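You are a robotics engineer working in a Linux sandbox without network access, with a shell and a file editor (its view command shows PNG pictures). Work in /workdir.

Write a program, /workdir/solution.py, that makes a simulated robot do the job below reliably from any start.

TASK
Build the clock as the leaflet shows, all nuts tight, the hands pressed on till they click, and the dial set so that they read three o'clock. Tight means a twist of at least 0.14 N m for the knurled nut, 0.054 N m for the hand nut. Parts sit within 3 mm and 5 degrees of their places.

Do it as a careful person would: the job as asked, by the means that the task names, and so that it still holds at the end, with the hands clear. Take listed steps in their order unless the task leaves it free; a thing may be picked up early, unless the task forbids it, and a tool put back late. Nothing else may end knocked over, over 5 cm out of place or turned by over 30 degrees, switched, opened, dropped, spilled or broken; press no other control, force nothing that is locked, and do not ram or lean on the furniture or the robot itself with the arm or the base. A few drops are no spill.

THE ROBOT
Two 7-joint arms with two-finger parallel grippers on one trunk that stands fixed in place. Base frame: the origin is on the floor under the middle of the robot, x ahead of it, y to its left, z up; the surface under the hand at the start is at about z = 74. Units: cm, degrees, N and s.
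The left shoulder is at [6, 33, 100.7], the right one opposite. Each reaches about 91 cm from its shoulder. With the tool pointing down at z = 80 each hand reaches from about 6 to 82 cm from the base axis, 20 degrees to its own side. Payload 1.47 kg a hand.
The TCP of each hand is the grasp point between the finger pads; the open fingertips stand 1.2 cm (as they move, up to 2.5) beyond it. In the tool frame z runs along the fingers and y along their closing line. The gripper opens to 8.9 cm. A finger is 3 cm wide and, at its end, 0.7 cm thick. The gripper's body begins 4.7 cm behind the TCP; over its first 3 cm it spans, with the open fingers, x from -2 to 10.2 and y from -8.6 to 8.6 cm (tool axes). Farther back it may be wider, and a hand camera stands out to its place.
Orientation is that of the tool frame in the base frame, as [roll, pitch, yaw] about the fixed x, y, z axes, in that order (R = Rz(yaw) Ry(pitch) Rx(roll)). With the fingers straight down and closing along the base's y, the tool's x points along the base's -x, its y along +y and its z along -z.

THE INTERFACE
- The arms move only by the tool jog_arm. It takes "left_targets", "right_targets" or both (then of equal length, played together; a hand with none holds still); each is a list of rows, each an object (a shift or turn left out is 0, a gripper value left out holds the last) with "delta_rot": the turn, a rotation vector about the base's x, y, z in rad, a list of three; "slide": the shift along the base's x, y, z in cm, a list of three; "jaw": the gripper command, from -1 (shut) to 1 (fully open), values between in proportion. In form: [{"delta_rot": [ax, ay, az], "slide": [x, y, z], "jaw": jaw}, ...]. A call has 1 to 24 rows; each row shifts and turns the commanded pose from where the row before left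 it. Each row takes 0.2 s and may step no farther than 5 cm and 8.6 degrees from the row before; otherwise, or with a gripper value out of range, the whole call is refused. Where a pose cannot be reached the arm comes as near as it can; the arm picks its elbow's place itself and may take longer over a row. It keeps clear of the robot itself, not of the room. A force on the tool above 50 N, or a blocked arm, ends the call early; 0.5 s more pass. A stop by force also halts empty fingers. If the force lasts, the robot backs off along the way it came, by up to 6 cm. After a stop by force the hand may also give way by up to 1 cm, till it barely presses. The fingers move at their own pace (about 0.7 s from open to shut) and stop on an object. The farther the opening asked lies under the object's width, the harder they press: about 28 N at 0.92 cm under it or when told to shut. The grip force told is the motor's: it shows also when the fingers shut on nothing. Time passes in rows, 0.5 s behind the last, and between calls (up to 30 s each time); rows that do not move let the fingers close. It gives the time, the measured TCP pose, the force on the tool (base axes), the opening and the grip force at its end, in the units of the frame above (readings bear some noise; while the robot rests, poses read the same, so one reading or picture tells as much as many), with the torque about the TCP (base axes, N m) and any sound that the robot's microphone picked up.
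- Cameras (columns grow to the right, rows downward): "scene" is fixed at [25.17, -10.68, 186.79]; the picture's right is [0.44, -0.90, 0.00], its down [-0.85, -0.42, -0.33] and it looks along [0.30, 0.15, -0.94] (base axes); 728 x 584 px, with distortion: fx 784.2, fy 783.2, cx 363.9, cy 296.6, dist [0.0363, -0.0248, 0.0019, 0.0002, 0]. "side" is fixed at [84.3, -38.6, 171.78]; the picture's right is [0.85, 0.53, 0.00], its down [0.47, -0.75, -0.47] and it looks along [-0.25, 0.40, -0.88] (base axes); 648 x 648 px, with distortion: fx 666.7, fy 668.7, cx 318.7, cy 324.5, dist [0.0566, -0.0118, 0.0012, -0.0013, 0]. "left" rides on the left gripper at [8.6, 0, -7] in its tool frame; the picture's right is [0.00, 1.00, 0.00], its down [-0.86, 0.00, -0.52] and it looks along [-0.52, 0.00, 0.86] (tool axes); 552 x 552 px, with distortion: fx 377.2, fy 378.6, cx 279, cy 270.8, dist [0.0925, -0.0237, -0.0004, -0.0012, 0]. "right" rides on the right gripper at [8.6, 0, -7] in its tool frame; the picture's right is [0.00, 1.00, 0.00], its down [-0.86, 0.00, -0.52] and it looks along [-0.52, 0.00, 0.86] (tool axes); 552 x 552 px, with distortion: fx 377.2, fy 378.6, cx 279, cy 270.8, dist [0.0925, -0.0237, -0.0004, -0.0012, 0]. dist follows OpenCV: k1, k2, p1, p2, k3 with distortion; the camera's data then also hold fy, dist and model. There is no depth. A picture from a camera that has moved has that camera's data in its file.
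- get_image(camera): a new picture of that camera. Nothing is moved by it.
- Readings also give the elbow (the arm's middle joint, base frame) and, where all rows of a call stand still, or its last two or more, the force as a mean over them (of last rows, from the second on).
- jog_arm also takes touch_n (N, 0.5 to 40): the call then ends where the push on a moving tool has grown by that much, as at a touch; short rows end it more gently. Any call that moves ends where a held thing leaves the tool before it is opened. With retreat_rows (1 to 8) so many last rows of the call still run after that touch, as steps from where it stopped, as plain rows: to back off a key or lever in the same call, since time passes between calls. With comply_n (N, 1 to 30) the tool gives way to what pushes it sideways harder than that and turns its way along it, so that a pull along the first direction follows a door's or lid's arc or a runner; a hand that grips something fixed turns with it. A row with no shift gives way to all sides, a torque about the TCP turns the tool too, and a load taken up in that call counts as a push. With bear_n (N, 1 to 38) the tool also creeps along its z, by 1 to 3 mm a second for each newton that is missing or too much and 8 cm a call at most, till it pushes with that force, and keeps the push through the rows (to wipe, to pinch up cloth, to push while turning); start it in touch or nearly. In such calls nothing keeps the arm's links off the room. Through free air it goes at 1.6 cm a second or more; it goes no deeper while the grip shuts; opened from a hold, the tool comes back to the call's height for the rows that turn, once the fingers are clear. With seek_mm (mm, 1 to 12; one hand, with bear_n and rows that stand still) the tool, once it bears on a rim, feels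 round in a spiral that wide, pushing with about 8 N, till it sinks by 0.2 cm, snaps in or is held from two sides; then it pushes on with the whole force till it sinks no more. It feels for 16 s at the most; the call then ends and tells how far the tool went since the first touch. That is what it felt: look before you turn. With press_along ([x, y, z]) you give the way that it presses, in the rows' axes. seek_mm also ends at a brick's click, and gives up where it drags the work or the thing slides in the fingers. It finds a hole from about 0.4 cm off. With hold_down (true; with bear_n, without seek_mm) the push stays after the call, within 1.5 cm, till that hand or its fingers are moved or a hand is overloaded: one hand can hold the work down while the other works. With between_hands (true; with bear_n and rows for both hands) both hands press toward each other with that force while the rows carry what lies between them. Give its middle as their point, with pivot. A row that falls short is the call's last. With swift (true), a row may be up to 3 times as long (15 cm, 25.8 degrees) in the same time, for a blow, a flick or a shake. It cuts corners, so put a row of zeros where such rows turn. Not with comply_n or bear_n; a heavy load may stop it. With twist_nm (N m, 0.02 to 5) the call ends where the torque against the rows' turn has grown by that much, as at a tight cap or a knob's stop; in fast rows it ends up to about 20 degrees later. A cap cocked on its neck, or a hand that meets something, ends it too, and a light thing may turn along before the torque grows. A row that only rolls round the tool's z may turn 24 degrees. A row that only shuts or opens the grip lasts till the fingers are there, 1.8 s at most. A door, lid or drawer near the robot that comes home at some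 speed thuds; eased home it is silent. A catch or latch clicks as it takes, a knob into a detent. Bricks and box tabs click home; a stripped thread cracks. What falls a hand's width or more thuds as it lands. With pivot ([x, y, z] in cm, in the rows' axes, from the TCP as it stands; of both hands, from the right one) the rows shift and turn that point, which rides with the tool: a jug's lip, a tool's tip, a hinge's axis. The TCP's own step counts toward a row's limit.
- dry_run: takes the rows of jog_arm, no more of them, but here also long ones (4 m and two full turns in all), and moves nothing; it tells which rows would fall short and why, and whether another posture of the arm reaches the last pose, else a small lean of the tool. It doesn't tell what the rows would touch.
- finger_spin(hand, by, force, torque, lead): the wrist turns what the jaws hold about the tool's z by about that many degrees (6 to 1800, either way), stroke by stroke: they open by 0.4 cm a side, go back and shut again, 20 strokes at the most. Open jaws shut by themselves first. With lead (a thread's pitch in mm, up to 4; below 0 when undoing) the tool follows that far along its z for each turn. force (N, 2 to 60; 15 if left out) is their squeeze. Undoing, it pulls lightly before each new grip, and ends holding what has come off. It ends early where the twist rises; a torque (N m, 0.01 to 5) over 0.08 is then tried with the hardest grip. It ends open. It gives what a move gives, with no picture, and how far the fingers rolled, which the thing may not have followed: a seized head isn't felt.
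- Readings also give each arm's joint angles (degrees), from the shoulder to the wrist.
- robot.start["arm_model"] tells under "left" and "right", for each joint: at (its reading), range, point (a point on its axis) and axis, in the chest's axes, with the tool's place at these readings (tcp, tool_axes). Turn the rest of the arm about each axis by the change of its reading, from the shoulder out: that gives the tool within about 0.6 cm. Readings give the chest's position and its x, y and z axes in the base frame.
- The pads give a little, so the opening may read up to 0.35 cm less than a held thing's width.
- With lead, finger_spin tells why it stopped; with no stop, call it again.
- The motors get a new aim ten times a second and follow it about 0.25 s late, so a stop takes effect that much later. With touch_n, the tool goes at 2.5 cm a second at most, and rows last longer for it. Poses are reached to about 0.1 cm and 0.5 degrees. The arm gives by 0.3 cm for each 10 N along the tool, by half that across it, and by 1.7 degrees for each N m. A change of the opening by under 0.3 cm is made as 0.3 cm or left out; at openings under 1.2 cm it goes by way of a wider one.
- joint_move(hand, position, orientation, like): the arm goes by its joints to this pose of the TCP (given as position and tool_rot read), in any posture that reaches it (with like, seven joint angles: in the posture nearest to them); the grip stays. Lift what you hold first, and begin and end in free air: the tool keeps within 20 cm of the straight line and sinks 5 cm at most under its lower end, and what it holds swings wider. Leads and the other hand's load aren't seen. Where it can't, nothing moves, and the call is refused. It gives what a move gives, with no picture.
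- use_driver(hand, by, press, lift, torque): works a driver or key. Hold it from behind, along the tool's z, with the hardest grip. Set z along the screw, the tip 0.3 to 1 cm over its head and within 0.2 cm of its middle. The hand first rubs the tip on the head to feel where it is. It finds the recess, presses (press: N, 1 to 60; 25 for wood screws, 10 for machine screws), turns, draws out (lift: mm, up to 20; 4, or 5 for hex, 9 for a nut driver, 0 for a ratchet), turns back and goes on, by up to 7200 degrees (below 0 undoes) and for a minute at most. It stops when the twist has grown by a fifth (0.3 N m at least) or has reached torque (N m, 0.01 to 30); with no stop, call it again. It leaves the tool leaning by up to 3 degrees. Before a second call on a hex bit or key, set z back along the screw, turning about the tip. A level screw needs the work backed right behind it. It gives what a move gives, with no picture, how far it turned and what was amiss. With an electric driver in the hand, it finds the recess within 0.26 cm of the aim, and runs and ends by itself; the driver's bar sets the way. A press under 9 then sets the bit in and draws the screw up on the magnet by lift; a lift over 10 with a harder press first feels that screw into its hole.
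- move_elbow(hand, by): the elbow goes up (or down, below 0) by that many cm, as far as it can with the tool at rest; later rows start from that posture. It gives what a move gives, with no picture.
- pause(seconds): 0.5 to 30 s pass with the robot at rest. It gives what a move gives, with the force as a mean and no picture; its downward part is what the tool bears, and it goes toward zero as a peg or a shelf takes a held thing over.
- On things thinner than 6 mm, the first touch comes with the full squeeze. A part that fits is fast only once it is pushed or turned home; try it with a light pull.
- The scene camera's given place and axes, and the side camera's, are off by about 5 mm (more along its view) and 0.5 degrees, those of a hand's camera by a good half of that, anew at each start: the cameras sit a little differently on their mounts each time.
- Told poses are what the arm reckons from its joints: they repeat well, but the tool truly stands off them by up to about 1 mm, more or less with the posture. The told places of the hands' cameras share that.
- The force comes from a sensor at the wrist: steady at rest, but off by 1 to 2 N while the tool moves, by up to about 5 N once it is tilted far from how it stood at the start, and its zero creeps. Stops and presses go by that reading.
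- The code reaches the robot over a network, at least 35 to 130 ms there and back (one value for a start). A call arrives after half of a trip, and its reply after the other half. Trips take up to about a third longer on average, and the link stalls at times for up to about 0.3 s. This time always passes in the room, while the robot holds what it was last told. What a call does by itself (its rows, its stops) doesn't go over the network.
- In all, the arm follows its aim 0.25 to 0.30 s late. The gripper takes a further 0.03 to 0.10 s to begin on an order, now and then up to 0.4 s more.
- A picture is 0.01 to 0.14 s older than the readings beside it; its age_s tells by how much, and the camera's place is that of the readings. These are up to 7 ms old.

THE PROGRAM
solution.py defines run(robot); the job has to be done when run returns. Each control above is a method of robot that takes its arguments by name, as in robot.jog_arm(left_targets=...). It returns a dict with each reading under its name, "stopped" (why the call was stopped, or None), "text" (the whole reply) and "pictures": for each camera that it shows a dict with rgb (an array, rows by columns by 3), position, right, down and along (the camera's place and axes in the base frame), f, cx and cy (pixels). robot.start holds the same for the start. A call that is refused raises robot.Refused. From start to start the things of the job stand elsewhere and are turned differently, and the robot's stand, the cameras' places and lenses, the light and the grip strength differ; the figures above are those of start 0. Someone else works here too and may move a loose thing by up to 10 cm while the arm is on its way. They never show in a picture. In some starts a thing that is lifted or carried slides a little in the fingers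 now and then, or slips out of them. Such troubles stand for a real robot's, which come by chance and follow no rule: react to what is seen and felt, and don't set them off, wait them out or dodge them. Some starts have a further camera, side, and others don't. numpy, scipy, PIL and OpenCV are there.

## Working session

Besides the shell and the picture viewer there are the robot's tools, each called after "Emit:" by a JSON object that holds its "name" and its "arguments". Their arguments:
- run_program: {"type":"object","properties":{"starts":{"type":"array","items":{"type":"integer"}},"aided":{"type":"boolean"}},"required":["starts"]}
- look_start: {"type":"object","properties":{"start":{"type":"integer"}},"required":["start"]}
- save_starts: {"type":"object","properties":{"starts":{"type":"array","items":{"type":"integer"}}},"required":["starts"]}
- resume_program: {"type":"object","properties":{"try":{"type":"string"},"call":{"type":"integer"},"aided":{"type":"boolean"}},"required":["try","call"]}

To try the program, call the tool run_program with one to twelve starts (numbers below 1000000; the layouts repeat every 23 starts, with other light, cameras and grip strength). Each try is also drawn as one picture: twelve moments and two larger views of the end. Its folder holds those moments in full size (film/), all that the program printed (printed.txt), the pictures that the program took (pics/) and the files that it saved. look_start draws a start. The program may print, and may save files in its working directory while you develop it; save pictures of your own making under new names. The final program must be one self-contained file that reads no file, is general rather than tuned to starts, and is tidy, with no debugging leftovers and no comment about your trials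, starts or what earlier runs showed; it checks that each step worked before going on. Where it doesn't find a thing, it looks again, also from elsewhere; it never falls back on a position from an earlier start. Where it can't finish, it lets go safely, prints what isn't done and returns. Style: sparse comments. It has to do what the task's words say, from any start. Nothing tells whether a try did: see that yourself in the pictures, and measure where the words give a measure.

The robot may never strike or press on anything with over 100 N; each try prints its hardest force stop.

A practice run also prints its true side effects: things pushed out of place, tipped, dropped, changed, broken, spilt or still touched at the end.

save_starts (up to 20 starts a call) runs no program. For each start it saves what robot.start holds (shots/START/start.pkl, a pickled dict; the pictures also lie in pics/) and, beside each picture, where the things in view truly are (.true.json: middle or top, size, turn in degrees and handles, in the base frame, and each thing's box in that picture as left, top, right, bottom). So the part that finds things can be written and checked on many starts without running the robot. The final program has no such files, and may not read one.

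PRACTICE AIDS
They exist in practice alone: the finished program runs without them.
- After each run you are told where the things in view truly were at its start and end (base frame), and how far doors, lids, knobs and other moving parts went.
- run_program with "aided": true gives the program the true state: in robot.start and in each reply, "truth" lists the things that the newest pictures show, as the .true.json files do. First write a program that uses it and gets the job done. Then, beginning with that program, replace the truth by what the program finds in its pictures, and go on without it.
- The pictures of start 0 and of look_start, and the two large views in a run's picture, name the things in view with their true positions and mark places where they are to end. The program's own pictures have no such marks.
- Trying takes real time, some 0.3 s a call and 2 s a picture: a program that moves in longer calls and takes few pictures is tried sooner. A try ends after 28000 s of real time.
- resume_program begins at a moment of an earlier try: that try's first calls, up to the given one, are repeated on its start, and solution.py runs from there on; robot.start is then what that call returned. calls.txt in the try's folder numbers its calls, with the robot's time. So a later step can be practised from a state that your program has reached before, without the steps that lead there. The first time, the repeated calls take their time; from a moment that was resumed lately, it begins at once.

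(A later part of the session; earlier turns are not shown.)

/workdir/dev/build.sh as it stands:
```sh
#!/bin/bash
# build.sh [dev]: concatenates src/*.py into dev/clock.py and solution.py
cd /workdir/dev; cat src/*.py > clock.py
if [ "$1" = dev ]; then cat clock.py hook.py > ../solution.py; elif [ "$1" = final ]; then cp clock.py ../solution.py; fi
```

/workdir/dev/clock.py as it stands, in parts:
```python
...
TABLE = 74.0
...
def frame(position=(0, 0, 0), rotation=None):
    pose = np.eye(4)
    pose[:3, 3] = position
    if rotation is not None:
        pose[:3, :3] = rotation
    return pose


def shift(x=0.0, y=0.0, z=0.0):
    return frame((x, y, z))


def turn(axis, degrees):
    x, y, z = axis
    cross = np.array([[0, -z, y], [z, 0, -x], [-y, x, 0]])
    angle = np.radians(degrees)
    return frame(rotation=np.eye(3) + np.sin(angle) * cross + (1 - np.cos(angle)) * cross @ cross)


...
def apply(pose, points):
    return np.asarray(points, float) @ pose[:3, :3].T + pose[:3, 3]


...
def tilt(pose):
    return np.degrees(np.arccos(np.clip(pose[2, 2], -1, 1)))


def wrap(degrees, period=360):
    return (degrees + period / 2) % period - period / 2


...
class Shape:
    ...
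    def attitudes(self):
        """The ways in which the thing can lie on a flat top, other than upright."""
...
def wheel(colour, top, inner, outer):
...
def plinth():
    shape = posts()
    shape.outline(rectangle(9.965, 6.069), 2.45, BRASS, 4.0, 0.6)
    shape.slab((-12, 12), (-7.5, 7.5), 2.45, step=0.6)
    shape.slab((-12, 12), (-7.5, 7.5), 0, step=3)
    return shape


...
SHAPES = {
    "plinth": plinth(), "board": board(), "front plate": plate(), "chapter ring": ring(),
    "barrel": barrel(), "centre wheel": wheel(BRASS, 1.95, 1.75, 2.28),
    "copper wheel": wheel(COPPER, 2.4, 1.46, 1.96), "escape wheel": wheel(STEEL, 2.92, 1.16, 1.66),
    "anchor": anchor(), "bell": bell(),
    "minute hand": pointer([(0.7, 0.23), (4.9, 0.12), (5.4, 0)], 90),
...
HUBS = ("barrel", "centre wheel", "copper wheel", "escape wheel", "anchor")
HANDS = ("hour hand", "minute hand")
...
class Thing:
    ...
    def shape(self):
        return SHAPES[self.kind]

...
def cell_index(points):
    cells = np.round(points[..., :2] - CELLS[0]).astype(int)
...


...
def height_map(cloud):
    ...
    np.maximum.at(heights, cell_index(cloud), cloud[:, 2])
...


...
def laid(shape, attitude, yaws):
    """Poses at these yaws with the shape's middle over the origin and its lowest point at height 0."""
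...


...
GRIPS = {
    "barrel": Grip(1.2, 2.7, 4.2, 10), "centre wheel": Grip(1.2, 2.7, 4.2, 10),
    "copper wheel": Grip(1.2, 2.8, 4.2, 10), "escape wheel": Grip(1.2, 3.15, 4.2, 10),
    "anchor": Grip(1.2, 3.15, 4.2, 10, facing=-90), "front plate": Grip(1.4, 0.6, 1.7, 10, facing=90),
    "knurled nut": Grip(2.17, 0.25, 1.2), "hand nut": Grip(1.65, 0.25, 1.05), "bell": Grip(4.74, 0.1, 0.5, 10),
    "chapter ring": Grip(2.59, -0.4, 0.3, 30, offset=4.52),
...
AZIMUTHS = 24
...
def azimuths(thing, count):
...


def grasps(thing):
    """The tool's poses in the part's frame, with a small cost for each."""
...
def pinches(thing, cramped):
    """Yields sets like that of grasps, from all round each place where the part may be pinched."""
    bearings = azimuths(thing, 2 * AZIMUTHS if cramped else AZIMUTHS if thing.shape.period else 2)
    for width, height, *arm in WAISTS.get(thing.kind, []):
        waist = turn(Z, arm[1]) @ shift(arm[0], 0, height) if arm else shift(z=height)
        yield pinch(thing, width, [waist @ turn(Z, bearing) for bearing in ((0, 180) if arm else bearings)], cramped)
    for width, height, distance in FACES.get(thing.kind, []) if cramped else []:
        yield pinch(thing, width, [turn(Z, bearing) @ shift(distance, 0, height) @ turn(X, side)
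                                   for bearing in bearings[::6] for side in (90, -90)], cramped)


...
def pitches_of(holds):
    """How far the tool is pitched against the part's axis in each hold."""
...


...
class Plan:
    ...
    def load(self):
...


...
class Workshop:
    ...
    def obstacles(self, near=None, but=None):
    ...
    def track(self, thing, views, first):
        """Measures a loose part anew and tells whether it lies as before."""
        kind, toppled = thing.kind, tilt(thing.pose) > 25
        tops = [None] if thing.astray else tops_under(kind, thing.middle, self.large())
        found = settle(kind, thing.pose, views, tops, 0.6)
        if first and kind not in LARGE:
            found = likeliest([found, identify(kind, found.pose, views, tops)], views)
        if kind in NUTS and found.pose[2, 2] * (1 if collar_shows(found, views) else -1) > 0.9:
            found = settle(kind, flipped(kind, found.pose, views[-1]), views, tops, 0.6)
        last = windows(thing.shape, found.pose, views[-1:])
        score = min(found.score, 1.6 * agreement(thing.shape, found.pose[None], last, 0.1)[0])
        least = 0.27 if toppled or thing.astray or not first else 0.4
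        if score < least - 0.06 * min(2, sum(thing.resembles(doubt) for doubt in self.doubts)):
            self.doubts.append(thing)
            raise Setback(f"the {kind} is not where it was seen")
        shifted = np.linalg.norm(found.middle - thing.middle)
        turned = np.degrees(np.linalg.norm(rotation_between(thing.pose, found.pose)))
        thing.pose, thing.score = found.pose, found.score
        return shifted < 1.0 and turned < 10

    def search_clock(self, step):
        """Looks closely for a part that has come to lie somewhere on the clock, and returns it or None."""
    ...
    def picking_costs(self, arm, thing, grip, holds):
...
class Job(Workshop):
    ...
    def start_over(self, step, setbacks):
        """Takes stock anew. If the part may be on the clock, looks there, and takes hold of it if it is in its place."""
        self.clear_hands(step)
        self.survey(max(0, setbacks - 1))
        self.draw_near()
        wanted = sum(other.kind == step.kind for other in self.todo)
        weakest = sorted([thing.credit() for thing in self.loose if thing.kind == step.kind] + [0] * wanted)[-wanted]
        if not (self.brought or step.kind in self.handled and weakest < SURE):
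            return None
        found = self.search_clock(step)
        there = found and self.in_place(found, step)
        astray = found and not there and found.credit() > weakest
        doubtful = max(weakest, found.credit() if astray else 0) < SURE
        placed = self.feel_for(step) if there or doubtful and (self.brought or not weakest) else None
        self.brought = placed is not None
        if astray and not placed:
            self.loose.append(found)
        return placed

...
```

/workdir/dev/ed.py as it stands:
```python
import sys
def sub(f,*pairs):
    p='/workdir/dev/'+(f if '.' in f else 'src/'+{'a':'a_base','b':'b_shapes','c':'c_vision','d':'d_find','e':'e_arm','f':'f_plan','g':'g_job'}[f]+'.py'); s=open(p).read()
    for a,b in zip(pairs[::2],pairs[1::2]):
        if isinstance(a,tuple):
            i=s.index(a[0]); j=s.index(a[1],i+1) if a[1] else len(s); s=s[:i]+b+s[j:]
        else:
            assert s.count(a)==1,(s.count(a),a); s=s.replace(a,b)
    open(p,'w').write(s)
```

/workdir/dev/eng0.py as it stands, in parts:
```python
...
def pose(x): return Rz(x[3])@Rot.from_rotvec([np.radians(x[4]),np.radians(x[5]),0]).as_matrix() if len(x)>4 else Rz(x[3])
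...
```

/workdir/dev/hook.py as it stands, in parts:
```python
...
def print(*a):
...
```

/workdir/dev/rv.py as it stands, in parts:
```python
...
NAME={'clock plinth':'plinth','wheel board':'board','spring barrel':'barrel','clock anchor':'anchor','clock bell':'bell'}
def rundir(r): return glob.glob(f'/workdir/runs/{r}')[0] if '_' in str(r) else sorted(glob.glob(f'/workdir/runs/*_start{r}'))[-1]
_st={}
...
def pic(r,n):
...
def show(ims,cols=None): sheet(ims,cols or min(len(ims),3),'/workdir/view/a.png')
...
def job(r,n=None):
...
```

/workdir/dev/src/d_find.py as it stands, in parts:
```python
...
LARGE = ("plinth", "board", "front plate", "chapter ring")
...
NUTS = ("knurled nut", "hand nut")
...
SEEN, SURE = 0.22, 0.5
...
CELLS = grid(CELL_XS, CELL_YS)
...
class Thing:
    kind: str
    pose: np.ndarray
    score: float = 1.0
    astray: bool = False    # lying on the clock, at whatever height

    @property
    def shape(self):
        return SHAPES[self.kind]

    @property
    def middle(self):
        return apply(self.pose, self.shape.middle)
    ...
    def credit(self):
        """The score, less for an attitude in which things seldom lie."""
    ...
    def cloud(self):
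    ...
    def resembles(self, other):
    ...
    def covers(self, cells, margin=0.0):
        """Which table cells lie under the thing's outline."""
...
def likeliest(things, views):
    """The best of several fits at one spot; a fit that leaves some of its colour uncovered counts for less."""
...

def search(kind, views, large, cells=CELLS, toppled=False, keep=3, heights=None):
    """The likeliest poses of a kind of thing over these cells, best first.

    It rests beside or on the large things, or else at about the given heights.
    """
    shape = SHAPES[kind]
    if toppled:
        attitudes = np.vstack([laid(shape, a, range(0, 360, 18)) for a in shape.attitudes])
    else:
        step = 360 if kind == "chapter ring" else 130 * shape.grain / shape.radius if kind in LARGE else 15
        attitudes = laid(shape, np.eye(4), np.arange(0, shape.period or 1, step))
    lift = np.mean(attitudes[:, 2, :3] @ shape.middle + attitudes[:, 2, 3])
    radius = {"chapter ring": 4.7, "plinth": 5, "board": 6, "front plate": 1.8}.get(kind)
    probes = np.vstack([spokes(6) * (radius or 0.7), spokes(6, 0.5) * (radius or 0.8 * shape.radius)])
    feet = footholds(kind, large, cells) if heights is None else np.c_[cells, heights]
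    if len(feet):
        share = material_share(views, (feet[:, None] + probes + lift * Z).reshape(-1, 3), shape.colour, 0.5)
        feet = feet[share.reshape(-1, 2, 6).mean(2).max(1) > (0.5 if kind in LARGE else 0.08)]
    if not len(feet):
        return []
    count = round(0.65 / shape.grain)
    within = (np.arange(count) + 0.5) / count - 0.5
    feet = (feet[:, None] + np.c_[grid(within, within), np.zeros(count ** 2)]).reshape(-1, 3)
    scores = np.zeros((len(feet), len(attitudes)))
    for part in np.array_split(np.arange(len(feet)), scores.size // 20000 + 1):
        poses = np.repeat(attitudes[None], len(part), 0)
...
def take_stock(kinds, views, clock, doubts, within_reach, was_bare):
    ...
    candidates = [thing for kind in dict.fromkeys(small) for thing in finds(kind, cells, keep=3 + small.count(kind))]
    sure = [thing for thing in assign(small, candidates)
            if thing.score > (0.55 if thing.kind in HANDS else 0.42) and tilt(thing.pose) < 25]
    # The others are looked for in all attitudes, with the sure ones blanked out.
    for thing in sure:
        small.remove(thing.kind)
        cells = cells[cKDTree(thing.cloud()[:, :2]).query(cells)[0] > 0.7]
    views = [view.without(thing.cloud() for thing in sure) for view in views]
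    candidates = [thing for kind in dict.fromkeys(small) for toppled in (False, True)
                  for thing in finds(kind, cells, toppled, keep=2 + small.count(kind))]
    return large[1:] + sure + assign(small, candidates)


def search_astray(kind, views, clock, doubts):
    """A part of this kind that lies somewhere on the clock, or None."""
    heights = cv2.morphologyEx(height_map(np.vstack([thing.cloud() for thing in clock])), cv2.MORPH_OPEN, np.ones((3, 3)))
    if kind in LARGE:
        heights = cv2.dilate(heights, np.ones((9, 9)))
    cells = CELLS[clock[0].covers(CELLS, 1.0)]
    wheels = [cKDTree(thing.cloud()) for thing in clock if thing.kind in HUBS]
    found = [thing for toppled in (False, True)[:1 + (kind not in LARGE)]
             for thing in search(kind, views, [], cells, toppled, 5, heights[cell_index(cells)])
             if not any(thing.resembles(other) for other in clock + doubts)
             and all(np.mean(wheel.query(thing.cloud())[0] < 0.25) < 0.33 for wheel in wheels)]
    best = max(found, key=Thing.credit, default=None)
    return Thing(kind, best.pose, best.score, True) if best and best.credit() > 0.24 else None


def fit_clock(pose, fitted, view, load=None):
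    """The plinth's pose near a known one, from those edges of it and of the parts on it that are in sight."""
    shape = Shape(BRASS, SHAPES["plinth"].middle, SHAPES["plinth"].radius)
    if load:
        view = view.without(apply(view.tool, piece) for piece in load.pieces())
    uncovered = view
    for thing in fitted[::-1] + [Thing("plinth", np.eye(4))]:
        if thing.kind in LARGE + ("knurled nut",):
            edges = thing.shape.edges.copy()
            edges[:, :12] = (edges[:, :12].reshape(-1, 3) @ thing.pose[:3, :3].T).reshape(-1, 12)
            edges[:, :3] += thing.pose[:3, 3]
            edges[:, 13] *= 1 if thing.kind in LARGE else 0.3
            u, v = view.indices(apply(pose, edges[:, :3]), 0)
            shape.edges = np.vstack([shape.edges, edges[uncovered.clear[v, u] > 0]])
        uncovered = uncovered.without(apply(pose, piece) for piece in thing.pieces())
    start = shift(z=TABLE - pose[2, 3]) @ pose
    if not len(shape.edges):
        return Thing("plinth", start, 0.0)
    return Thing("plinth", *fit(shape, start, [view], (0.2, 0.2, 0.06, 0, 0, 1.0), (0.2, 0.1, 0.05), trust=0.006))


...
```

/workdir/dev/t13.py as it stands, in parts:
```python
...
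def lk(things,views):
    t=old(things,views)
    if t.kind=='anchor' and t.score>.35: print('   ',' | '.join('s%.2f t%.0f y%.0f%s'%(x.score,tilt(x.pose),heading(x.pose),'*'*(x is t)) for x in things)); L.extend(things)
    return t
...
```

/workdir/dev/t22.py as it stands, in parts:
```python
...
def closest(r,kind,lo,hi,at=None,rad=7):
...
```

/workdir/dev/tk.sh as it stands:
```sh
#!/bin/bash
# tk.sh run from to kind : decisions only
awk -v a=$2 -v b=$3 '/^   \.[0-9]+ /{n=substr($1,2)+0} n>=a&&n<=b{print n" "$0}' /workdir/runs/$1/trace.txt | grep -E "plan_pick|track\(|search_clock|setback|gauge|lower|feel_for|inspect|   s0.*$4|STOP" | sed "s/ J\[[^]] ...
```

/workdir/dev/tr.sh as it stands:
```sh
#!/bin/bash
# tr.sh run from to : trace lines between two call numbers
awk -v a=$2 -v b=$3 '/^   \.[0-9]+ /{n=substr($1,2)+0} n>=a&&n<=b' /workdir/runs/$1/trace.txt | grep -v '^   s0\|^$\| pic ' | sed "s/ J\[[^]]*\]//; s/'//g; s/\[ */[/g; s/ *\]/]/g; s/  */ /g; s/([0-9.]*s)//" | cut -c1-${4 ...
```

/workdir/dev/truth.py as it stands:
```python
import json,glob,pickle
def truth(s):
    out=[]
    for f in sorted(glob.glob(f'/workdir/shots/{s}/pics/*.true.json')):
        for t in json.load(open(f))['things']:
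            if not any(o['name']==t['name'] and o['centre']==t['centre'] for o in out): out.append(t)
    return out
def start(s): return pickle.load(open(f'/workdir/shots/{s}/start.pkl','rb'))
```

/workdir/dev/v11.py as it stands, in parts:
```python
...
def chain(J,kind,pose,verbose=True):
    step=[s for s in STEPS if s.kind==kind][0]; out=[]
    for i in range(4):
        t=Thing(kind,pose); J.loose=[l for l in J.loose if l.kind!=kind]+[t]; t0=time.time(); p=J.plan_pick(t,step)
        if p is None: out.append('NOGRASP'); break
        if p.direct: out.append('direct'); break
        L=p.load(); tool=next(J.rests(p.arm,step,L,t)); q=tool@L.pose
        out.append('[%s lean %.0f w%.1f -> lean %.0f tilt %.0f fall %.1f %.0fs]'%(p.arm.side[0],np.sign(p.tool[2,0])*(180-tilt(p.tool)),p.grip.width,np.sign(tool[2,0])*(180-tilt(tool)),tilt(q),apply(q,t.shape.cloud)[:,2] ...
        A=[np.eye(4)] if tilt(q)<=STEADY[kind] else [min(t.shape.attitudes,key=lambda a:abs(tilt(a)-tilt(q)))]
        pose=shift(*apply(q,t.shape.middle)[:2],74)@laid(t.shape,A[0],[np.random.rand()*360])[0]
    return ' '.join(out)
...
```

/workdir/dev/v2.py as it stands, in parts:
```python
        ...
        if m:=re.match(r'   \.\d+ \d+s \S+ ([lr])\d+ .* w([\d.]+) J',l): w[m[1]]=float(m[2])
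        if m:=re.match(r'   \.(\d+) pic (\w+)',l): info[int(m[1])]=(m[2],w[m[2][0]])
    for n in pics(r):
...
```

```bash
cd /workdir/dev; export OMP_NUM_THREADS=1; cat > e7.py <<'E'
from ed import sub
sub('f',
("# The lean from which a part that is let go","\n\n@dataclass(eq=False)"),'''# The lean up to which a part that is let go falls onto its foot, and that beyond which it falls onto its head.
STEADY = {kind: 7 if kind in HUBS[1:] else 52 if kind in HANDS else 38 for kind in GRIPS} | {"bell": 59}
CAPSIZING = {"bell": 59, "knurled nut": 104, "hand nut": 104}
''',
("def least_leans(","def swept_boxes"),'''def least_leans(kind, holds):
    """How nearly upright the part can be put down with each hold; the bell may be let go from a little higher."""
    lowest = -52 if kind == "bell" else -35
    left = np.radians(np.maximum(0, np.abs(wrap(pitches_of(holds) - (70 + lowest) / 2)) - (70 - lowest) / 2))
    return np.degrees(np.arccos(np.cos(left) * np.hypot(holds[:, 2, 0], holds[:, 2, 2]).clip(0, 1)))


def righting_cost(kind, lean):
    """The trouble that is left after a part is let go at this lean."""
    return np.where(lean <= STEADY[kind], 2 * lean / STEADY[kind], 10 + lean / 12) + 15 * (lean > CAPSIZING.get(kind, 180))


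''')
sub('g',"least_leans(holds))","least_leans(thing.kind, holds))","np.inf), leans < 62","np.inf), leans < (72 if thing.kind == \"bell\" else 62)")
sub('f',"approaches[:, :, 2] @ thing.pose[2] < -0.47]","approaches[:, :, 2] @ thing.pose[2] < -0.3]")
E
python e7.py; ./build.sh dev; sed -i 's/step=\[s for s in STEPS if s.kind==kind\]\[0\]/step=[s for s in J.todo if s.kind==kind][0]/' v11.py; python v11.py 026_start119 1165 bell 180 64,13 45,20 70,-30 78,45 35,-10; python v11.py 026_start132 846 'knurled nut' 180 56,8 70,30 78,45;  python v11.py 026_start132 846 'hand nut' 180 56,8 70,30 78,45
```

```text
bell 64,13 [l lean -20 w4.7 -> lean 62 tilt 98 fall 0.0 6s] [l lean 70 w4.7 -> lean -52 tilt 58 fall 4.2 0s] direct
bell 45,20 [l lean -30 w4.7 -> lean 62 tilt 88 fall 0.0 0s] [r lean -30 w4.7 -> lean 62 tilt 88 fall 0.0 0s] [r lean 70 w4.7 -> lean -52 tilt 58 fall 4.2 0s] direct
bell 70,-30 [r lean 60 w4.7 -> lean -20 tilt 100 fall 0.0 4s] [r lean 70 w4.7 -> lean -52 tilt 58 fall 4.2 0s] direct
bell 78,45 [l lean 60 w4.7 -> lean -35 tilt 85 fall 0.0 0s] [r lean -30 w4.7 -> lean 62 tilt 88 fall 0.0 0s] [r lean 70 w4.7 -> lean -52 tilt 58 fall 4.2 0s] direct
bell 35,-10 [l lean -30 w4.7 -> lean 62 tilt 88 fall 0.0 0s] [r lean -30 w4.7 -> lean 62 tilt 88 fall 0.0 0s] [r lean -20 w4.7 -> lean 62 tilt 98 fall 0.0 0s] [r lean 70 w4.7 -> lean -52 tilt 58 fall 4.2 0s]
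knurled nut 56,8 [l lean -10 w2.2 -> lean 70 tilt 100 fall 2.2 0s] [l lean 0 w2.2 -> lean 62 tilt 28 fall 1.1 0s] direct
knurled nut 70,30 [l lean -10 w2.2 -> lean 70 tilt 100 fall 2.2 0s] [r lean -20 w2.2 -> lean 45 tilt 25 fall 0.8 0s] direct
knurled nut 78,45 [l lean 60 w2.2 -> lean -20 tilt 100 fall 0.4 0s] [l lean -20 w2.2 -> lean 45 tilt 25 fall 0.8 0s] direct
hand nut 56,8 [l lean -0 w1.6 -> lean -35 tilt 145 fall 0.1 0s] [l lean 0 w1.6 -> lean 62 tilt 118 fall 0.0 0s] [r lean -10 w1.6 -> lean 45 tilt 35 fall 0.8 0s] direct
hand nut 70,30 [l lean -0 w1.6 -> lean 62 tilt 118 fall 0.0 0s] [l lean -10 w1.6 -> lean 45 tilt 35 fall 0.8 0s] direct
hand nut 78,45 [l lean -0 w1.6 -> lean -35 tilt 145 fall 0.1 0s] [l lean 0 w1.6 -> lean 62 tilt 118 fall 0.0 0s] [r lean -10 w1.6 -> lean 45 tilt 35 fall 0.8 0s] direct
```

```bash
cd /workdir/dev; export OMP_NUM_THREADS=1; cat > e8.py <<'E'
from ed import sub
sub('f','"hand nut": [(1.65, 0.55)]','"hand nut": [(1.65, 0.4)]','"knurled nut": [(2.17, 0.6)]','"knurled nut": [(2.17, 0.5)]',
"    return np.where(lean <= STEADY[kind], 2 * lean / STEADY[kind], 10 + lean / 12) + 15 * (lean > CAPSIZING.get(kind, 180))\n",
"    return np.select([lean <= STEADY[kind], lean <= CAPSIZING.get(kind, 180)],\n                     [2 * lean / STEADY[kind], 10 + lean / 12], 40 - lean / 30)\n")
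E
python e8.py; ./build.sh dev; python v11.py 026_start119 1165 bell 180 64,13 45,20 70,-30 78,45 35,-10; python v11.py 026_start132 846 'knurled nut' 180 56,8 70,30 78,45;  python v11.py 026_start132 846 'hand nut' 180 56,8 70,30 78,45;  python v11.py 026_start132 846 'hand nut' 90 56,8 70,30 78,45
```

```text
bell 64,13 [l lean 20 w4.7 -> lean 30 tilt 170 fall 0.0 8s] [r lean 70 w4.7 -> lean -52 tilt 58 fall 4.2 0s] direct
bell 45,20 [r lean 10 w4.7 -> lean 0 tilt 170 fall 0.0 0s] [r lean 10 w4.7 -> lean 0 tilt 170 fall 0.0 0s] [r lean 10 w4.7 -> lean 0 tilt 170 fall 0.0 0s] [r lean 10 w4.7 -> lean 0 tilt 170 fall 0.0 0s]
bell 70,-30 [r lean 30 w4.7 -> lean 30 tilt 180 fall 0.0 4s] [l lean 70 w4.7 -> lean -52 tilt 58 fall 4.2 1s] direct
bell 78,45 [l lean 10 w4.7 -> lean 0 tilt 170 fall 0.0 0s] [l lean 70 w4.7 -> lean -52 tilt 58 fall 4.2 0s] direct
bell 35,-10 [l lean 10 w4.7 -> lean 0 tilt 170 fall 0.0 0s] [r lean 70 w4.7 -> lean -52 tilt 58 fall 4.2 0s] direct
knurled nut 56,8 [l lean -30 w2.2 -> lean 55 tilt 95 fall 1.6 0s] [l lean -20 w2.2 -> lean 45 tilt 25 fall 0.9 0s] direct
knurled nut 70,30 [l lean -10 w2.2 -> lean 70 tilt 100 fall 2.1 0s] [l lean -10 w2.2 -> lean 45 tilt 35 fall 0.8 0s] direct
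knurled nut 78,45 [l lean -20 w2.2 -> lean 62 tilt 98 fall 1.4 0s] [l lean -20 w2.2 -> lean 45 tilt 25 fall 0.9 1s] direct
hand nut 56,8 [l lean -30 w1.6 -> lean 55 tilt 95 fall 1.8 0s] [l lean -10 w1.6 -> lean 45 tilt 35 fall 1.0 0s] direct
hand nut 70,30 [l lean -10 w1.6 -> lean 70 tilt 100 fall 2.4 0s] [l lean -30 w1.6 -> lean 30 tilt 30 fall 1.2 0s] direct
hand nut 78,45 [l lean -20 w1.6 -> lean 62 tilt 98 fall 1.6 0s] [l lean -10 w1.6 -> lean 45 tilt 35 fall 1.0 1s] direct
hand nut 56,8 [l lean -30 w1.6 -> lean 30 tilt 30 fall 1.2 0s] direct
hand nut 70,30 [l lean -10 w1.6 -> lean 45 tilt 35 fall 1.0 0s] direct
hand nut 78,45 [l lean -10 w1.6 -> lean 45 tilt 35 fall 1.0 0s] direct
```

```bash
cd /workdir/dev; export OMP_NUM_THREADS=1; cat > v12.py <<'E'
from rv import *
for r,n in (('026_start119',1165),('026_start118',985),('025_start92',400)):
    J=job(r,n); J.loose=[l for l in J.loose if l.kind!='bell']; sh=SHAPES['bell']; P=laid(sh,sh.attitudes[0],[0])[0]
    t=Thing('bell',P); g,H,c=grasps(t); H=np.vstack([h for g,h,c in pinches(t,False)]); H=H[np.abs(pitches_of(H)-110)<1]; print(len(H),J.plinth.middle)
    bare=J.ground.bare&(height_map(J.obstacles())==74); room=cv2.distanceTransform(np.pad(bare,1).astype(np.uint8),cv2.DIST_L2,3)[1:-1,1:-1]
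    for x in range(78,29,-6):
        s=''
        for y in range(48,-49,-6):
            if room[cell_index(np.array([x,y]))]<3.5: s+='#'; continue
            t=Thing('bell',shift(x,y,74)@P); s+=str(min(9,sum(np.isfinite(J.picking_costs(a,t,g,H)).sum() for a in J.arms)//2) or '.')
        print(x,s)
E
python v12.py
```

```text
12 [63.88 -2.01 76.42]
78 ...##.....##.....
72 ......########...
66 ..############...
60 ..#########.###..
54 ..####.####.###..
48 .........#.......
42 ........##.......
36 ......###........
30 ........#.......#
12 [61.75 -2.71 76.42]
78 ...##.#####.##...
72 ..####.####.###..
66 ..#############..
60 ..#############..
54 ..#############..
48 ........#........
42 ........#........
36 .................
30 ................#
12 [57.4   6.17 76.45]
78 ...########......
72 #.###########....
66 .....#########...
60 ...#######.##.#..
54 ##############.#.
48 #############.##.
42 #####............
36 ####.............
30 .................
```

```bash
cd /workdir/dev; export OMP_NUM_THREADS=1; cat > e9.py <<'E'
from ed import sub
sub('f',"    bearings = azimuths(thing, 2 * AZIMUTHS if cramped else AZIMUTHS if thing.shape.period else 2)\n",
"    all_round = thing.shape.period or tilt(thing.pose) > 150\n    bearings = azimuths(thing, 2 * AZIMUTHS if cramped else AZIMUTHS if all_round else 2)\n")
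E
python e9.py; ./build.sh dev; sed -i "s|min(9,sum(\(.*\) for a in J.arms)//2)|min(9,(5+sum(\1 for a in J.arms))//6)|" v12.py; python v12.py & python v11.py 026_start119 1165 bell 180 64,13 45,20 70,-30 78,45 35,-10 > o1.txt; python v11.py 026_start132 846 'knurled nut' 180 56,8 70,30 78,45 >> o1.txt;  python v11.py 026_start132 846 'hand nut' 180 56,8 70,30 78,45 >> o1.txt; wait; cat o1.txt
```

```text
144 [63.88 -2.01 76.42]
78 ...##.....##.....
72 ......########...
66 ..############...
60 ..#########.###..
54 ..####.####.###..
48 .........#.......
42 ........##.......
36 ......###........
30 ........#.......#
144 [61.75 -2.71 76.42]
78 ...##.#####.##...
72 ..####.####.###..
66 ..#############..
60 ..#############..
54 ..#############..
48 ........#........
42 ........#........
36 .................
30 ................#
144 [57.4   6.17 76.45]
78 ...########......
72 #.###########....
66 .....#########...
60 ...#######.##.#..
54 ##############.#.
48 #############.##.
42 #####............
36 ####.............
30 .................
bell 64,13 [l lean 20 w4.7 -> lean 30 tilt 170 fall 0.0 2s] [r lean 70 w4.7 -> lean -52 tilt 58 fall 4.2 2s] direct
bell 45,20 [l lean 70 w4.7 -> lean -52 tilt 58 fall 4.2 2s] direct
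bell 70,-30 [r lean 40 w4.7 -> lean 45 tilt 175 fall 0.0 1s] [l lean 70 w4.7 -> lean -52 tilt 58 fall 4.2 2s] direct
bell 78,45 [l lean 70 w4.7 -> lean -52 tilt 58 fall 4.2 1s] direct
bell 35,-10 [r lean 70 w4.7 -> lean -52 tilt 58 fall 4.2 1s] direct
knurled nut 56,8 [l lean -20 w2.2 -> lean 62 tilt 98 fall 1.4 2s] [r lean -20 w2.2 -> lean 45 tilt 25 fall 0.9 0s] direct
knurled nut 70,30 [l lean -30 w2.2 -> lean 55 tilt 95 fall 1.6 1s] [l lean -10 w2.2 -> lean 45 tilt 35 fall 0.8 0s] direct
knurled nut 78,45 [l lean -30 w2.2 -> lean 55 tilt 95 fall 1.6 1s] [r lean -20 w2.2 -> lean 45 tilt 25 fall 0.9 0s] direct
hand nut 56,8 [l lean -20 w1.6 -> lean 62 tilt 98 fall 1.6 1s] [l lean -30 w1.6 -> lean 30 tilt 30 fall 1.2 0s] direct
hand nut 70,30 [l lean -30 w1.6 -> lean 55 tilt 95 fall 1.9 1s] [r lean -10 w1.6 -> lean 45 tilt 35 fall 1.0 0s] direct
hand nut 78,45 [l lean -30 w1.6 -> lean 55 tilt 95 fall 1.8 1s] [l lean -30 w1.6 -> lean 30 tilt 30 fall 1.2 0s] direct
```

```bash
cd /workdir/dev; export OMP_NUM_THREADS=1; cat > v13.py <<'E'
from t22 import *
show([closest('026_start132','chapter ring',1300,1480,rad=11),closest('026_start119','chapter ring',1680,1960,rad=11),closest('026_start115','front plate',500,600,rad=13),
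closest('026_start118','centre wheel',150,330,rad=7),closest('026_start128','escape wheel',402,480,rad=6),closest('026_start119','escape wheel',530,600,rad=6)],3)
E
python v13.py
```

```text
026_start132 chapter ring 1417 [61.5, -16.9, 80.7] tilt 48
026_start119 chapter ring not seen
026_start115 front plate 585 [62.8, 2.5, 77.3] tilt 0
026_start118 centre wheel 279 [62.1, -5.2, 78.4] tilt 45
026_start128 escape wheel 476 [48.1, -20.9, 75.8] tilt 97
026_start119 escape wheel 558 [81.6, -12.1, 75.4] tilt 67
```

View /workdir/view/a.png

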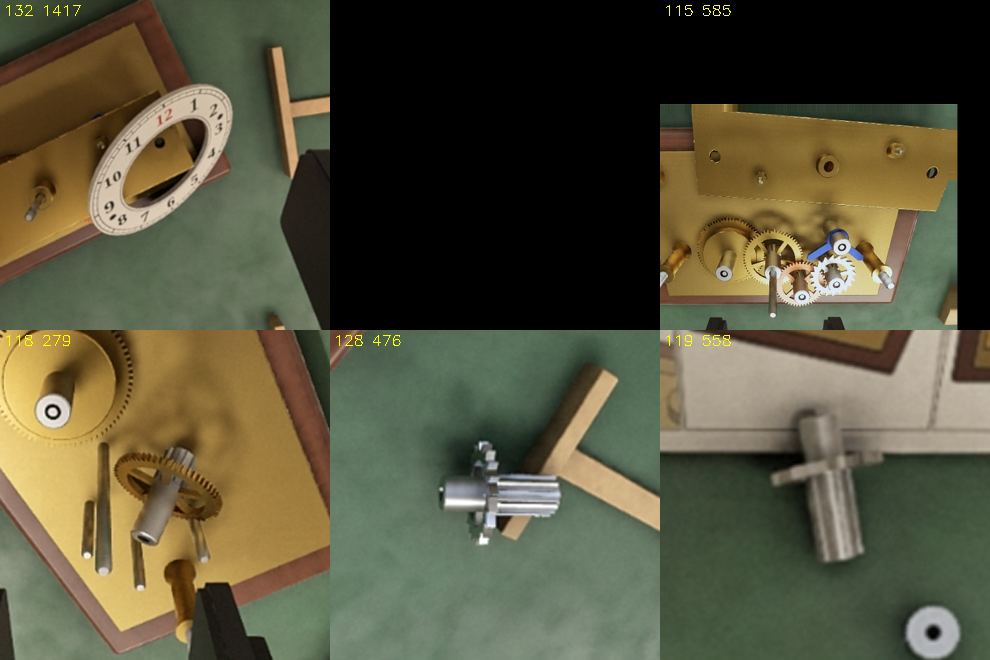

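```bash
cd /workdir/dev; ./tk.sh 026_start115 440 640 "front plate" 125 | head -24; echo; ./tk.sh 026_start128 395 500 "escape wheel" 125 | head -16; echo;  ./tk.sh 026_start118 140 300 "centre wheel" 125 | head -18
```

```text
445 lower: True dz 0.03 off [0.09 -0.05]
449 inspect: s0.68 dz 0.04 yaw -0.4 anchor at [58.01 1.69 76.54] y-91 t0 | err [-0.04 0.1 0.04] y-0.1 T 0
449 plan_pick: cost 2.0 right direct True w1.4+1.5 pitch 10 lean 10
453 track: True s0.69 [71.45 -2.33 74.] y80 t0 | err [0.05 0.07 0.05] y0.1 T 0
455 track: True s0.67 [71.46 -2.34 74.] y80 t0 | err [0.06 0.06 0.05] y0.1 T 0
459 gauge: s0.62 inhand [-0.08 -0.01 3.34] lean 10.0 [71.43 -2.33 73.95] y80 t0 | err [0.03 0.07 0.] y0.1 T 0
461 ## setback: TEST drop of the front plate
491 s0.34 [62.7 2.4 76.1] y86 t11 | err [0.07 -0.13 -0.36] y0.8 T 0
497 search_clock: s0.50 [62.82 2.39 76.49] y86 t0 | err [0.02 -0.11 0.04] y0.5 T 0
497 plan_pick: None
497 plan_pick: None
497 plan_pick: None
497 plan_pick: None
497 ## setback: the front plate cannot be grasped where it lies
530 search_clock: s0.28 [62.39 -5.2 75.74] y85 t10 | err [-0.57 -7.7 -0.73] y0.4 T 0
541 feel_for: False
541 plan_pick: cost 2.0 left direct True w1.4+1.5 pitch -10 lean 1
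545 ## setback: the front plate is not where it was seen
581 search_clock: s0.26 [62.67 -0.71 76.24] y85 t0 | err [-0.13 -3.21 -0.21] y0.3 T 0
593 feel_for: False
593 plan_pick: cost 0.6 left direct True w1.4+1.5 pitch 0 lean 0
597 ## setback: the front plate is not where it was seen
633 search_clock: None

395 ## setback: the fingers missed the escape wheel
425 s0.32 [48.24 -22.5 74.2] y0 t20 | err [-0.27 -1.03 0.38] y0.0 T 97
431 search_clock: s0.34 [63.07 -15.13 76.92] y-107 t28 | err [15.21 6.71 2.98] y0.0 T 97
431 plan_pick: cost 3.3 right direct True w1.2+1.5 pitch 0 lean 20
431 plan_pick: cost 12.1 right direct False w3.2+0.8 pitch -30 lean 2
431 plan_pick: cost 12.1 right direct False w3.2+0.8 pitch -30 lean 2
435 ## setback: the escape wheel is not where it was seen
465 s0.40 [49.16 -22.51 74.87] y-58 t76 | err [0.04 0.15 -0.4] y0.0 T 97
471 search_clock: s0.31 [57.96 -11.45 76.89] y72 t24 | err [10.16 10.24 3.01] y0.0 T 97
471 plan_pick: cost 9.6 right direct False w1.2+1.5 pitch 60 lean 16
478 ## setback: the escape wheel is not where it was seen

140 ## setback: TEST drop of the centre wheel
176 search_clock: s0.34 [63.1 -4.31 76.91] y53 t46 | err [-0.04 0.01 -0.03] y0.0 T 46
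188 feel_for: False
188 plan_pick: None
188 plan_pick: None
188 ## setback: the centre wheel cannot be grasped where it lies
218 s0.43 [91.14 16.32 78.17] y139 t161 | err [16.78 13.68 0.08] y0.0 T 1
224 search_clock: None
224 plan_pick: cost 34.8 left direct False w1.6+0.8 pitch -110 lean 53
224 plan_pick: cost 34.8 left direct False w1.6+0.8 pitch -110 lean 53
232 ## setback: the centre wheel is not where it was seen
268 search_clock: None
279 feel_for: False
279 ## setback: no centre wheel is to be seen
```

```bash
cd /workdir/dev; n=$(grep "=== chapter ring" ../runs/026_start136/trace.txt | sed 's/.*call \([0-9]*\).*/\1/' | tr '\n' ' '); echo $n; grep "=== " ../runs/026_start136/trace.txt | tail -8 | cut -c1-40; ./tr.sh 026_start136 $(echo $n | awk '{print $NF}') $(( $(echo $n | awk '{print $NF}') + 45 )) 135 | tail -42
```

```text
767 809
=== minute hand (call 980, 1611s, cpu 25
=== hand nut (call 1035, 1732s, cpu 255)
=== hand nut (call 1083, 1801s, cpu 266)
=== hand nut (call 1126, 1864s, cpu 276)
=== hand nut (call 1168, 1942s, cpu 299)
=== hand nut (call 1201, 2001s, cpu 320)
=== hand nut (call 1234, 2048s, cpu 331)
=== hand nut (call 1278, 2121s, cpu 350)
gauge: s0.51 inhand [0.03 4.52 2.35] lean 0.0 chapter ring at [71.05 -19.35 74.05] y-31 t0 | err [0.05 0.14 -0.] y-0.3 true tilt 0 foot
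 .819 1356s jog_a r6 {touch_n: 8} p[71.12 -15. 79.45] F[-0.2 -0.3 -0.8] w2.61 
 .820 1358s jog_a r4 p[71.11 -14.99 83.04] F[0. -0.4 -0.9] w2.61 
 .821 1360s jog_a r10 p[51.27 -7.2 89.12] F[0.1 -0.5 -0.3] w2.61 
 .822 1362s jog_a r2 p[51.3 -7.2 88.98] F[-0.1 -0.5 -0.6] w2.61 
recheck: slid 0.00 chapter ring at [54.42 -10.4 86.59] y13 t0 | err [0.02 0.1 0.04] y-0.1 true tilt 0 foot 86.5
track_plinth: s0.40 plinth at [53.98 -8.9 73.97] y13 t0 | err [-0.12 0. 0.02] y-0.1 true tilt 0 foot 74.0
 .824 1363s jog_a r2 p[51.16 -7.15 89.04] F[0.2 -0.2 -0.5] w2.61 
 .825 1365s jog_a r6 {touch_n: 6} p[51.11 -7.1 85.73] F[0.1 -0.5 -0.6] w2.61 
recheck: slid 0.00 chapter ring at [54.28 -10.32 83.38] y13 t0 | err [0.08 0.18 0.03] y-0.1 true tilt 1 foot 83.2
track_plinth: s0.43 plinth at [54.07 -8.85 73.99] y13 t0 | err [-0.03 0.05 0.04] y-0.1 true tilt 0 foot 74.0
 .827 1367s jog_a r4 p[51.35 -7.12 85.14] F[0. -0.4 -0.4] w2.61 
 .828 1369s jog_a r7 {comply_n: 2, bear_n: 3} p[51.3 -7.13 84.42] F[-0.8 -0.7 2.4] w2.61 
 .829 1370s jog_a r3 {comply_n: 2, bear_n: 3} p[51.31 -7.14 84.43] F[-0.5 -0.7 2.8] w2.61 
lower: True dz 0.09 off [-0.01 -0.14]
 .830 1372s jog_a r1 p[51.28 -7.15 84.42] F[-0.2 -0.4 -0.1] w3.48 
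 .831 1373s jog_a r5 p[51.29 -7.16 86.31] F[-0.1 -0.2 -0.1] w3.51 
 .832 1374s jog_a r3 p[51.33 -7.13 89.99] F[-0.1 0. -0.3] w4.52 
inspect: s0.69 dz -0.05 yaw 0.1 chapter ring at [54.42 -10.41 81.94] y13 t0 | err [0.02 0.09 -0.01] y-0.0 true tilt 0 foot 82.0
## fitted the chapter ring
=== hour hand (call 833, 1374s, cpu 207)
plan_pick: cost 0.8 right direct True w1.4+1.5 pitch 0 lean 0
 .834 1377s jog_a r6 p[51.34 -7.14 97.08] F[-0.1 -0.5 -0.3] w4.52 
 .835 1379s joint r0 p[41.04 13.79 97.02] F[0.1 -0.5 -0.2] w4.52 
 .836 1382s jog_a r7 p[41.05 13.75 87.8] F[0. -0.4 -0.1] w8.87 
 .837 1386s jog_a r17 p[41.07 13.78 87.89] F[-0.1 -0.4 -0.3] w8.87 
 .839 1390s jog_a r17 p[40.91 13.58 87.8] F[-0.3 -0.4 -0.2] w8.87 
track: True s0.75 hour hand at [41.21 13.91 74.] y-23 t0 | err [0.14 0.01 0.] y-0.6 true tilt 0 foot 74.0
 .841 1392s jog_a r5 p[41.12 13.81 81.3] F[-0.2 -0.3 0.1] w2.87 
track: True s0.73 hour hand at [41.22 13.92 74.] y-22 t0 | err [0.15 0.03 0.] y-0.5 true tilt 0 foot 74.0
 .843 1393s jog_a r2 p[41.14 13.84 80.4] F[0. -0.2 -0.3] w2.87 
 .844 1395s jog_a r9 {touch_n: 7} p[41.15 13.78 76.95] F[0. -0.5 0.] w2.87 
 .845 1396s jog_a r1 p[41.15 13.77 76.96] F[0.2 -0.3 0.2] w1.39 
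gauge: s0.81 inhand [0.04 0.01 2.95] lean 0.0 hour hand at [41.23 13.88 73.96] y-22 t0 | err [0.17 -0.01 -0.04] y-0.1 true tilt 0 foot 
 .847 1398s jog_a r6 {touch_n: 8} p[41.12 13.75 79.96] F[0. -0.1 -0.3] w1.39 
 .848 1402s jog_a r12 p[54.28 -10.58 89.65] F[0. -0.2 0.] w2.20 
## setback: TEST drop of the hour hand
 .849 1403s jog_a r1 p[54.28 -10.57 89.65] F[0. -0.3 0.] w3.19 
 .850 1404s jog_a r6 p[54.28 -10.55 92.72] F[-0.3 -0.4 -0.3] w3.19 
 .851 1406s jog_a r5 p[54.29 -10.55 97.03] F[-0.1 -0.3 0.] w3.19 
 .852 1409s joint r0 p[38.25 -46.94 99.52] F[0.1 -0.2 -0.1] w3.19 
 .853 1410s jog_a l1 p[38.29 43.01 99.6] F[0.1 -0.2 0.8] w8.87 
```

```bash
cd /workdir/dev; python - <<'E'
import pickle
I=pickle.load(open('index.pkl','rb')); last=None
for e in I:
    if e[0]=='026_start136' and e[2] in('chapter ring',) and e[1]>830 and (e[3:6]!=last): print(e[1],e[3:6]); last=e[3:6]
E
./tr.sh 026_start136 884 915 135 | grep -v "joint\|track_pl"
```

```text
833 ((54.4, -10.5, 82.1), 0, 13.0)
869 ((54.3, -10.3, 82.4), 4, 11.0)
1068 ((54.3, -10.2, 82.4), 6, 11.0)
track: True s0.59 hour hand at [49.55 2.34 74.72] y-8 t90 | err [0.05 0.02 0.02] y-3.4 true tilt 90 foot 73.8
 .885 1470s jog_a r5 p[49.34 0.24 81.16] F[-0.1 -0.1 -0.2] w2.87 
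track: True s0.62 hour hand at [49.54 2.34 74.72] y-8 t90 | err [0.04 0.02 0.03] y-2.7 true tilt 90 foot 73.8
 .887 1471s jog_a r2 p[49.26 0.22 80.14] F[-0.1 0. 0.1] w2.87 
 .888 1474s jog_a r9 {touch_n: 7} p[49.27 0.24 76.63] F[-0.1 -0.1 -0.2] w2.87 
 .889 1475s jog_a r1 p[49.27 0.23 76.62] F[0. -0.2 -0.3] w1.39 
 .891 1477s jog_a r6 {touch_n: 8} p[49.32 0.25 79.69] F[-0.1 0. -0.7] w1.39 
 .892 1478s jog_a r2 p[49.3 0.22 80.19] F[0.1 0. -0.6] w1.39 
 .893 1480s jog_a r9 p[38.95 3.03 81.66] F[0.1 -0.1 -0.5] w1.39 
 .894 1482s jog_a r2 p[38.95 3.04 81.67] F[0.2 -0.1 -0.3] w1.39 
 .895 1483s jog_a r5 {touch_n: 5} p[38.93 3.01 79.83] F[0. -0.3 -0.5] w1.39 
 .896 1486s jog_a r11 {touch_n: 3.5} p[38.91 3.03 78.48] F[0.1 0. -0.2] w1.39 
 .897 1487s jog_a r1 p[38.91 3.02 78.48] F[0.1 -0.1 0.] w2.93 
 .898 1489s jog_a r6 p[38.96 5.1 80.83] F[0.1 -0.2 -0.1] w2.93 
plan_pick: cost 0.7 right direct True w1.4+1.5 pitch 0 lean 0
 .899 1492s jog_a r10 p[38.95 5.03 97.1] F[-0.1 -0.4 -0.3] w2.93 
 .901 1497s jog_a r7 p[39.04 3.36 87.78] F[0.1 0.2 -0.2] w8.87 
 .902 1501s jog_a r17 p[39.03 3.43 87.81] F[0. 0.1 -0.2] w8.87 
 .904 1505s jog_a r17 p[38.96 3.18 87.88] F[0.2 0.2 -0.2] w8.87 
track: True s0.73 hour hand at [38.9 4.1 74.] y-9 t0 | err [0.03 0.05 0.] y-0.2 true tilt 0 foot 74.0
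 .906 1507s jog_a r5 p[38.75 4. 81.31] F[-0.1 -0.1 -0.2] w2.87 
track: True s0.74 hour hand at [38.92 4.1 74.] y-9 t0 | err [0.05 0.06 0.] y0.1 true tilt 0 foot 74.0
 .908 1508s jog_a r2 p[38.92 3.98 80.38] F[0. -0.1 -0.3] w2.87 
 .909 1510s jog_a r9 {touch_n: 7} p[38.9 3.93 76.83] F[0.1 0. -0.1] w2.87 
 .910 1512s jog_a r1 p[38.9 3.93 76.85] F[0. -0.2 0.] w1.39 
gauge: s0.78 inhand [0.02 0. 2.82] lean 0.0 hour hand at [38.97 4.05 73.97] y-8 t0 | err [0.11 0.02 -0.04] y0.5 true tilt 0 foot 74.0
 .912 1514s jog_a r6 {touch_n: 8} p[38.91 3.95 79.88] F[-0.2 -0.1 -0.4] w1.39 
 .913 1516s jog_a r10 p[54.25 -10.45 89.56] F[0.1 0.1 -0.2] w1.39 
 .914 1517s jog_a r2 p[54.27 -10.46 89.56] F[0.1 -0.1 -0.1] w1.39 
recheck: slid 0.00 hour hand at [54.38 -10.32 86.72] y12 t0 | err [0.09 0.11 0.03] y0.3 true tilt 1 foot 86.7
```

```bash
cd /workdir/dev; export OMP_NUM_THREADS=1; cat > e10.py <<'E'
from ed import sub
sub('d',
'''def search(kind, views, large, cells=CELLS, toppled=False, keep=3, heights=None):
    """The likeliest poses of a kind of thing over these cells, best first.
''','''def leanings(kind):
    """The attitudes in which a part may lean on something."""
    if kind in LARGE:
        return [turn(Y, lean) for lean in (20, 40, 60) if kind == "chapter ring"]
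    return [turn(Y, lean) @ turn(Z, roll) for lean in range(22, 170, 23) for roll in range(0, SHAPES[kind].period or 1, 45)]


def search(kind, views, large, cells=CELLS, toppled=(), keep=3, heights=None):
    """The likeliest poses of a kind of thing over these cells, best first: upright, or in the toppled attitudes.
''',
"for a in shape.attitudes])\n    else:","for a in toppled])\n    else:",
"(0.5 if kind in LARGE else 0.08)]","(0.5 if kind in LARGE and not toppled else 0.08)]",
"for toppled in (False, True)\n                  for thing in finds","for toppled in ((), SHAPES[kind].attitudes)\n                  for thing in finds",
("def search_astray(","def fit_clock"),'''def search_nearby(thing, views):
    """A clear fit of a part that leans on something near where it was thought to lie, in a list that may be empty."""
    if len(views) < 2 or not leanings(thing.kind):
        return []
    cells = CELLS[np.linalg.norm(CELLS - thing.middle[:2], axis=1) < 2.3]
    heights = np.full(len(cells), thing.cloud()[:, 2].min() + 0.2)
    return [Thing(fit.kind, fit.pose, fit.score - 0.05, True)
            for fit in search(thing.kind, views, [], cells, leanings(thing.kind), 1, heights) if fit.score > 0.42]


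def search_astray(kind, views, clock, doubts):
    """A part of this kind that lies somewhere on the clock, or None."""
    cells = CELLS[clock[0].covers(CELLS, 1.0)]
    tops = cv2.morphologyEx(height_map(np.vstack([thing.cloud() for thing in clock])), cv2.MORPH_OPEN, np.ones((3, 3)))
    if kind in LARGE:
        ways = [((), cv2.dilate(tops, np.ones((9, 9))))]
        ways += [(leanings(kind), np.full_like(tops, TABLE + foot)) for foot in (0, 2.45) if leanings(kind)]
    else:
        ways = [((), tops), (SHAPES[kind].attitudes, tops)]
    wheels = [cKDTree(thing.cloud()) for thing in clock if thing.kind in HUBS]
    found = [thing for toppled, heights in ways
             for thing in search(kind, views, [], cells, toppled, 2 if kind in LARGE else 5, heights[cell_index(cells)])
             if not any(thing.resembles(other) for other in clock + doubts)
             and all(np.mean(wheel.query(thing.cloud())[0] < 0.25) < 0.33 for wheel in wheels)]
    best = max(found, key=Thing.credit, default=None)
    return Thing(kind, best.pose, best.score, True) if best and best.credit() > 0.24 else None


''',
"    astray: bool = False    # lying on the clock, at whatever height","    astray: bool = False    # lying on the clock or leaning on something, at whatever height")
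sub('g',
"        if kind in NUTS and found.pose","        if first and found.score < SURE:\n            found = likeliest([found, *search_nearby(found, views)], views)\n        if kind in NUTS and found.pose",
"        thing.pose, thing.score = found.pose, found.score\n","        thing.pose, thing.score, thing.astray = found.pose, found.score, thing.astray or found.astray\n",
"            self.loose.append(found)\n","            self.loose = [thing for thing in self.loose if thing.kind != found.kind\n                          or np.linalg.norm(thing.middle - found.middle) > found.shape.radius] + [found]\n")
E
python e10.py; sed -i 's/return \[Thing(fit.kind, fit.pose, fit.score - 0.05, True)/return [Thing(found.kind, found.pose, found.score - 0.05, True)/; s/for fit in search(thing.kind, views, \[\], cells, leanings(thing.kind), 1, heights) if fit.score > 0.42/for found in search(thing.kind, views, [], cells, leanings(thing.kind), 1, heights) if found.score > 0.42/' src/d_find.py; ./build.sh dev; cat > v14.py <<'E'
# replay first looks that had a side view, in failed or toppled cases
from rv import *
import re
def looks(pattern):
    for d in sorted(glob.glob('/workdir/runs/'+pattern)):
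        r=os.path.basename(d); P=[]; cand={}
        for l in open(d+'/trace.txt'):
            if m:=re.match(r'   \.(\d+) pic',l): P.append(int(m[1]))
            if l.startswith('survey'): cand={}
            if m:=re.match(r'(?:   s|search_clock.*?: s)([\d.]+) (.*?) at \[(.*?)\] y(\S+) t(\d+)',l): cand.setdefault(m[2],[]).append((float(m[1]),[float(x) for x in m[3].split()],l.startswith('search')))
            m=re.match(r'## setback: the (.*) is not where it was seen',l)
            if m and len(P)>1 and P[-1]-P[-2]==2: yield r,m[1],P[-2:],cand.get(m[1],[])
for r,kind,N,C in looks(sys.argv[1]):
    V=[pic(r,n) for n in N]; t0=time.time(); v=V[-1]; aim=apply(v.tool,(0,0,12))
    if not C: continue
    s,p,astray=min(C,key=lambda c:np.linalg.norm(np.subtract(c[1],aim)[:2]))
    T=[t for w in V for t in w.T if t['kind']==kind and np.linalg.norm(np.subtract(t['centre'],p)[:2])<5]
    th=Thing(kind,frame([p[0],p[1],p[2] if astray else 74])); th.pose[:2,3]=(T[0]['centre'][:2] if T else p[:2]); th.pose[:2,3]+=.6
    F=search_nearby(th,V); sh=th.shape; c=(sh.cloud.min(0)+sh.cloud.max(0))/2
    print(r[4:],N[-1],kind,'astray' if astray else '',T and T[0]['tilt'],[('s%.2f t%.0f'%(f.score,tilt(f.pose)),T and (apply(f.pose,c)-T[0]['centre']).round(1)) for f in F],'%.0fs'%(time.time()-t0),flush=True)
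E
python v14.py '026_start1[12][2458]' > o1.txt & python v14.py '026_start1[13][269]' >o2.txt; wait; cat o1.txt o2.txt | sed 's/array//' | head -50
```

```text
start118 33 barrel  0 [] 1s
start118 232 centre wheel  [] [] 0s
start118 334 centre wheel astray 46 [] 1s
start118 491 copper wheel  125 [] 1s
start118 983 bell  165 [('s0.62 t165', ([-0.2,  0. ,  0. ]))] 1s
start118 1211 bell  180 [('s0.67 t180', ([ 0. , -0.1,  0.1]))] 1s
start122 910 knurled nut astray 0 [] 1s
start122 969 knurled nut astray 0 [] 1s
start122 1012 knurled nut astray 0 [] 1s
start122 1055 knurled nut astray [] [] 1s
start122 1131 knurled nut  [] [] 0s
start128 478 escape wheel  97 [] 1s
start128 1638 hand nut  [] [] 1s
start128 1725 hand nut  [] [] 0s
start128 1770 hand nut  [] [] 0s
start119 1165 bell  180 [('s0.50 t180', ([-0. , -0.1,  0. ]))] 1s
start119 1328 knurled nut astray 0 [] 1s
start119 1660 knurled nut astray [] [] 1s
start132 143 centre wheel  0 [] 1s
start132 431 escape wheel  67 [] 1s
start132 1920 hand nut astray [] [] 1s
start132 1979 hand nut astray [] [] 1s
start136 602 bell  18 [] 1s
start136 1090 hand nut  [] [] 1s
start136 1132 hand nut  [] [] 0s
start136 1242 hand nut  [] [] 0s
start136 1286 hand nut  [] [] 0s
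```

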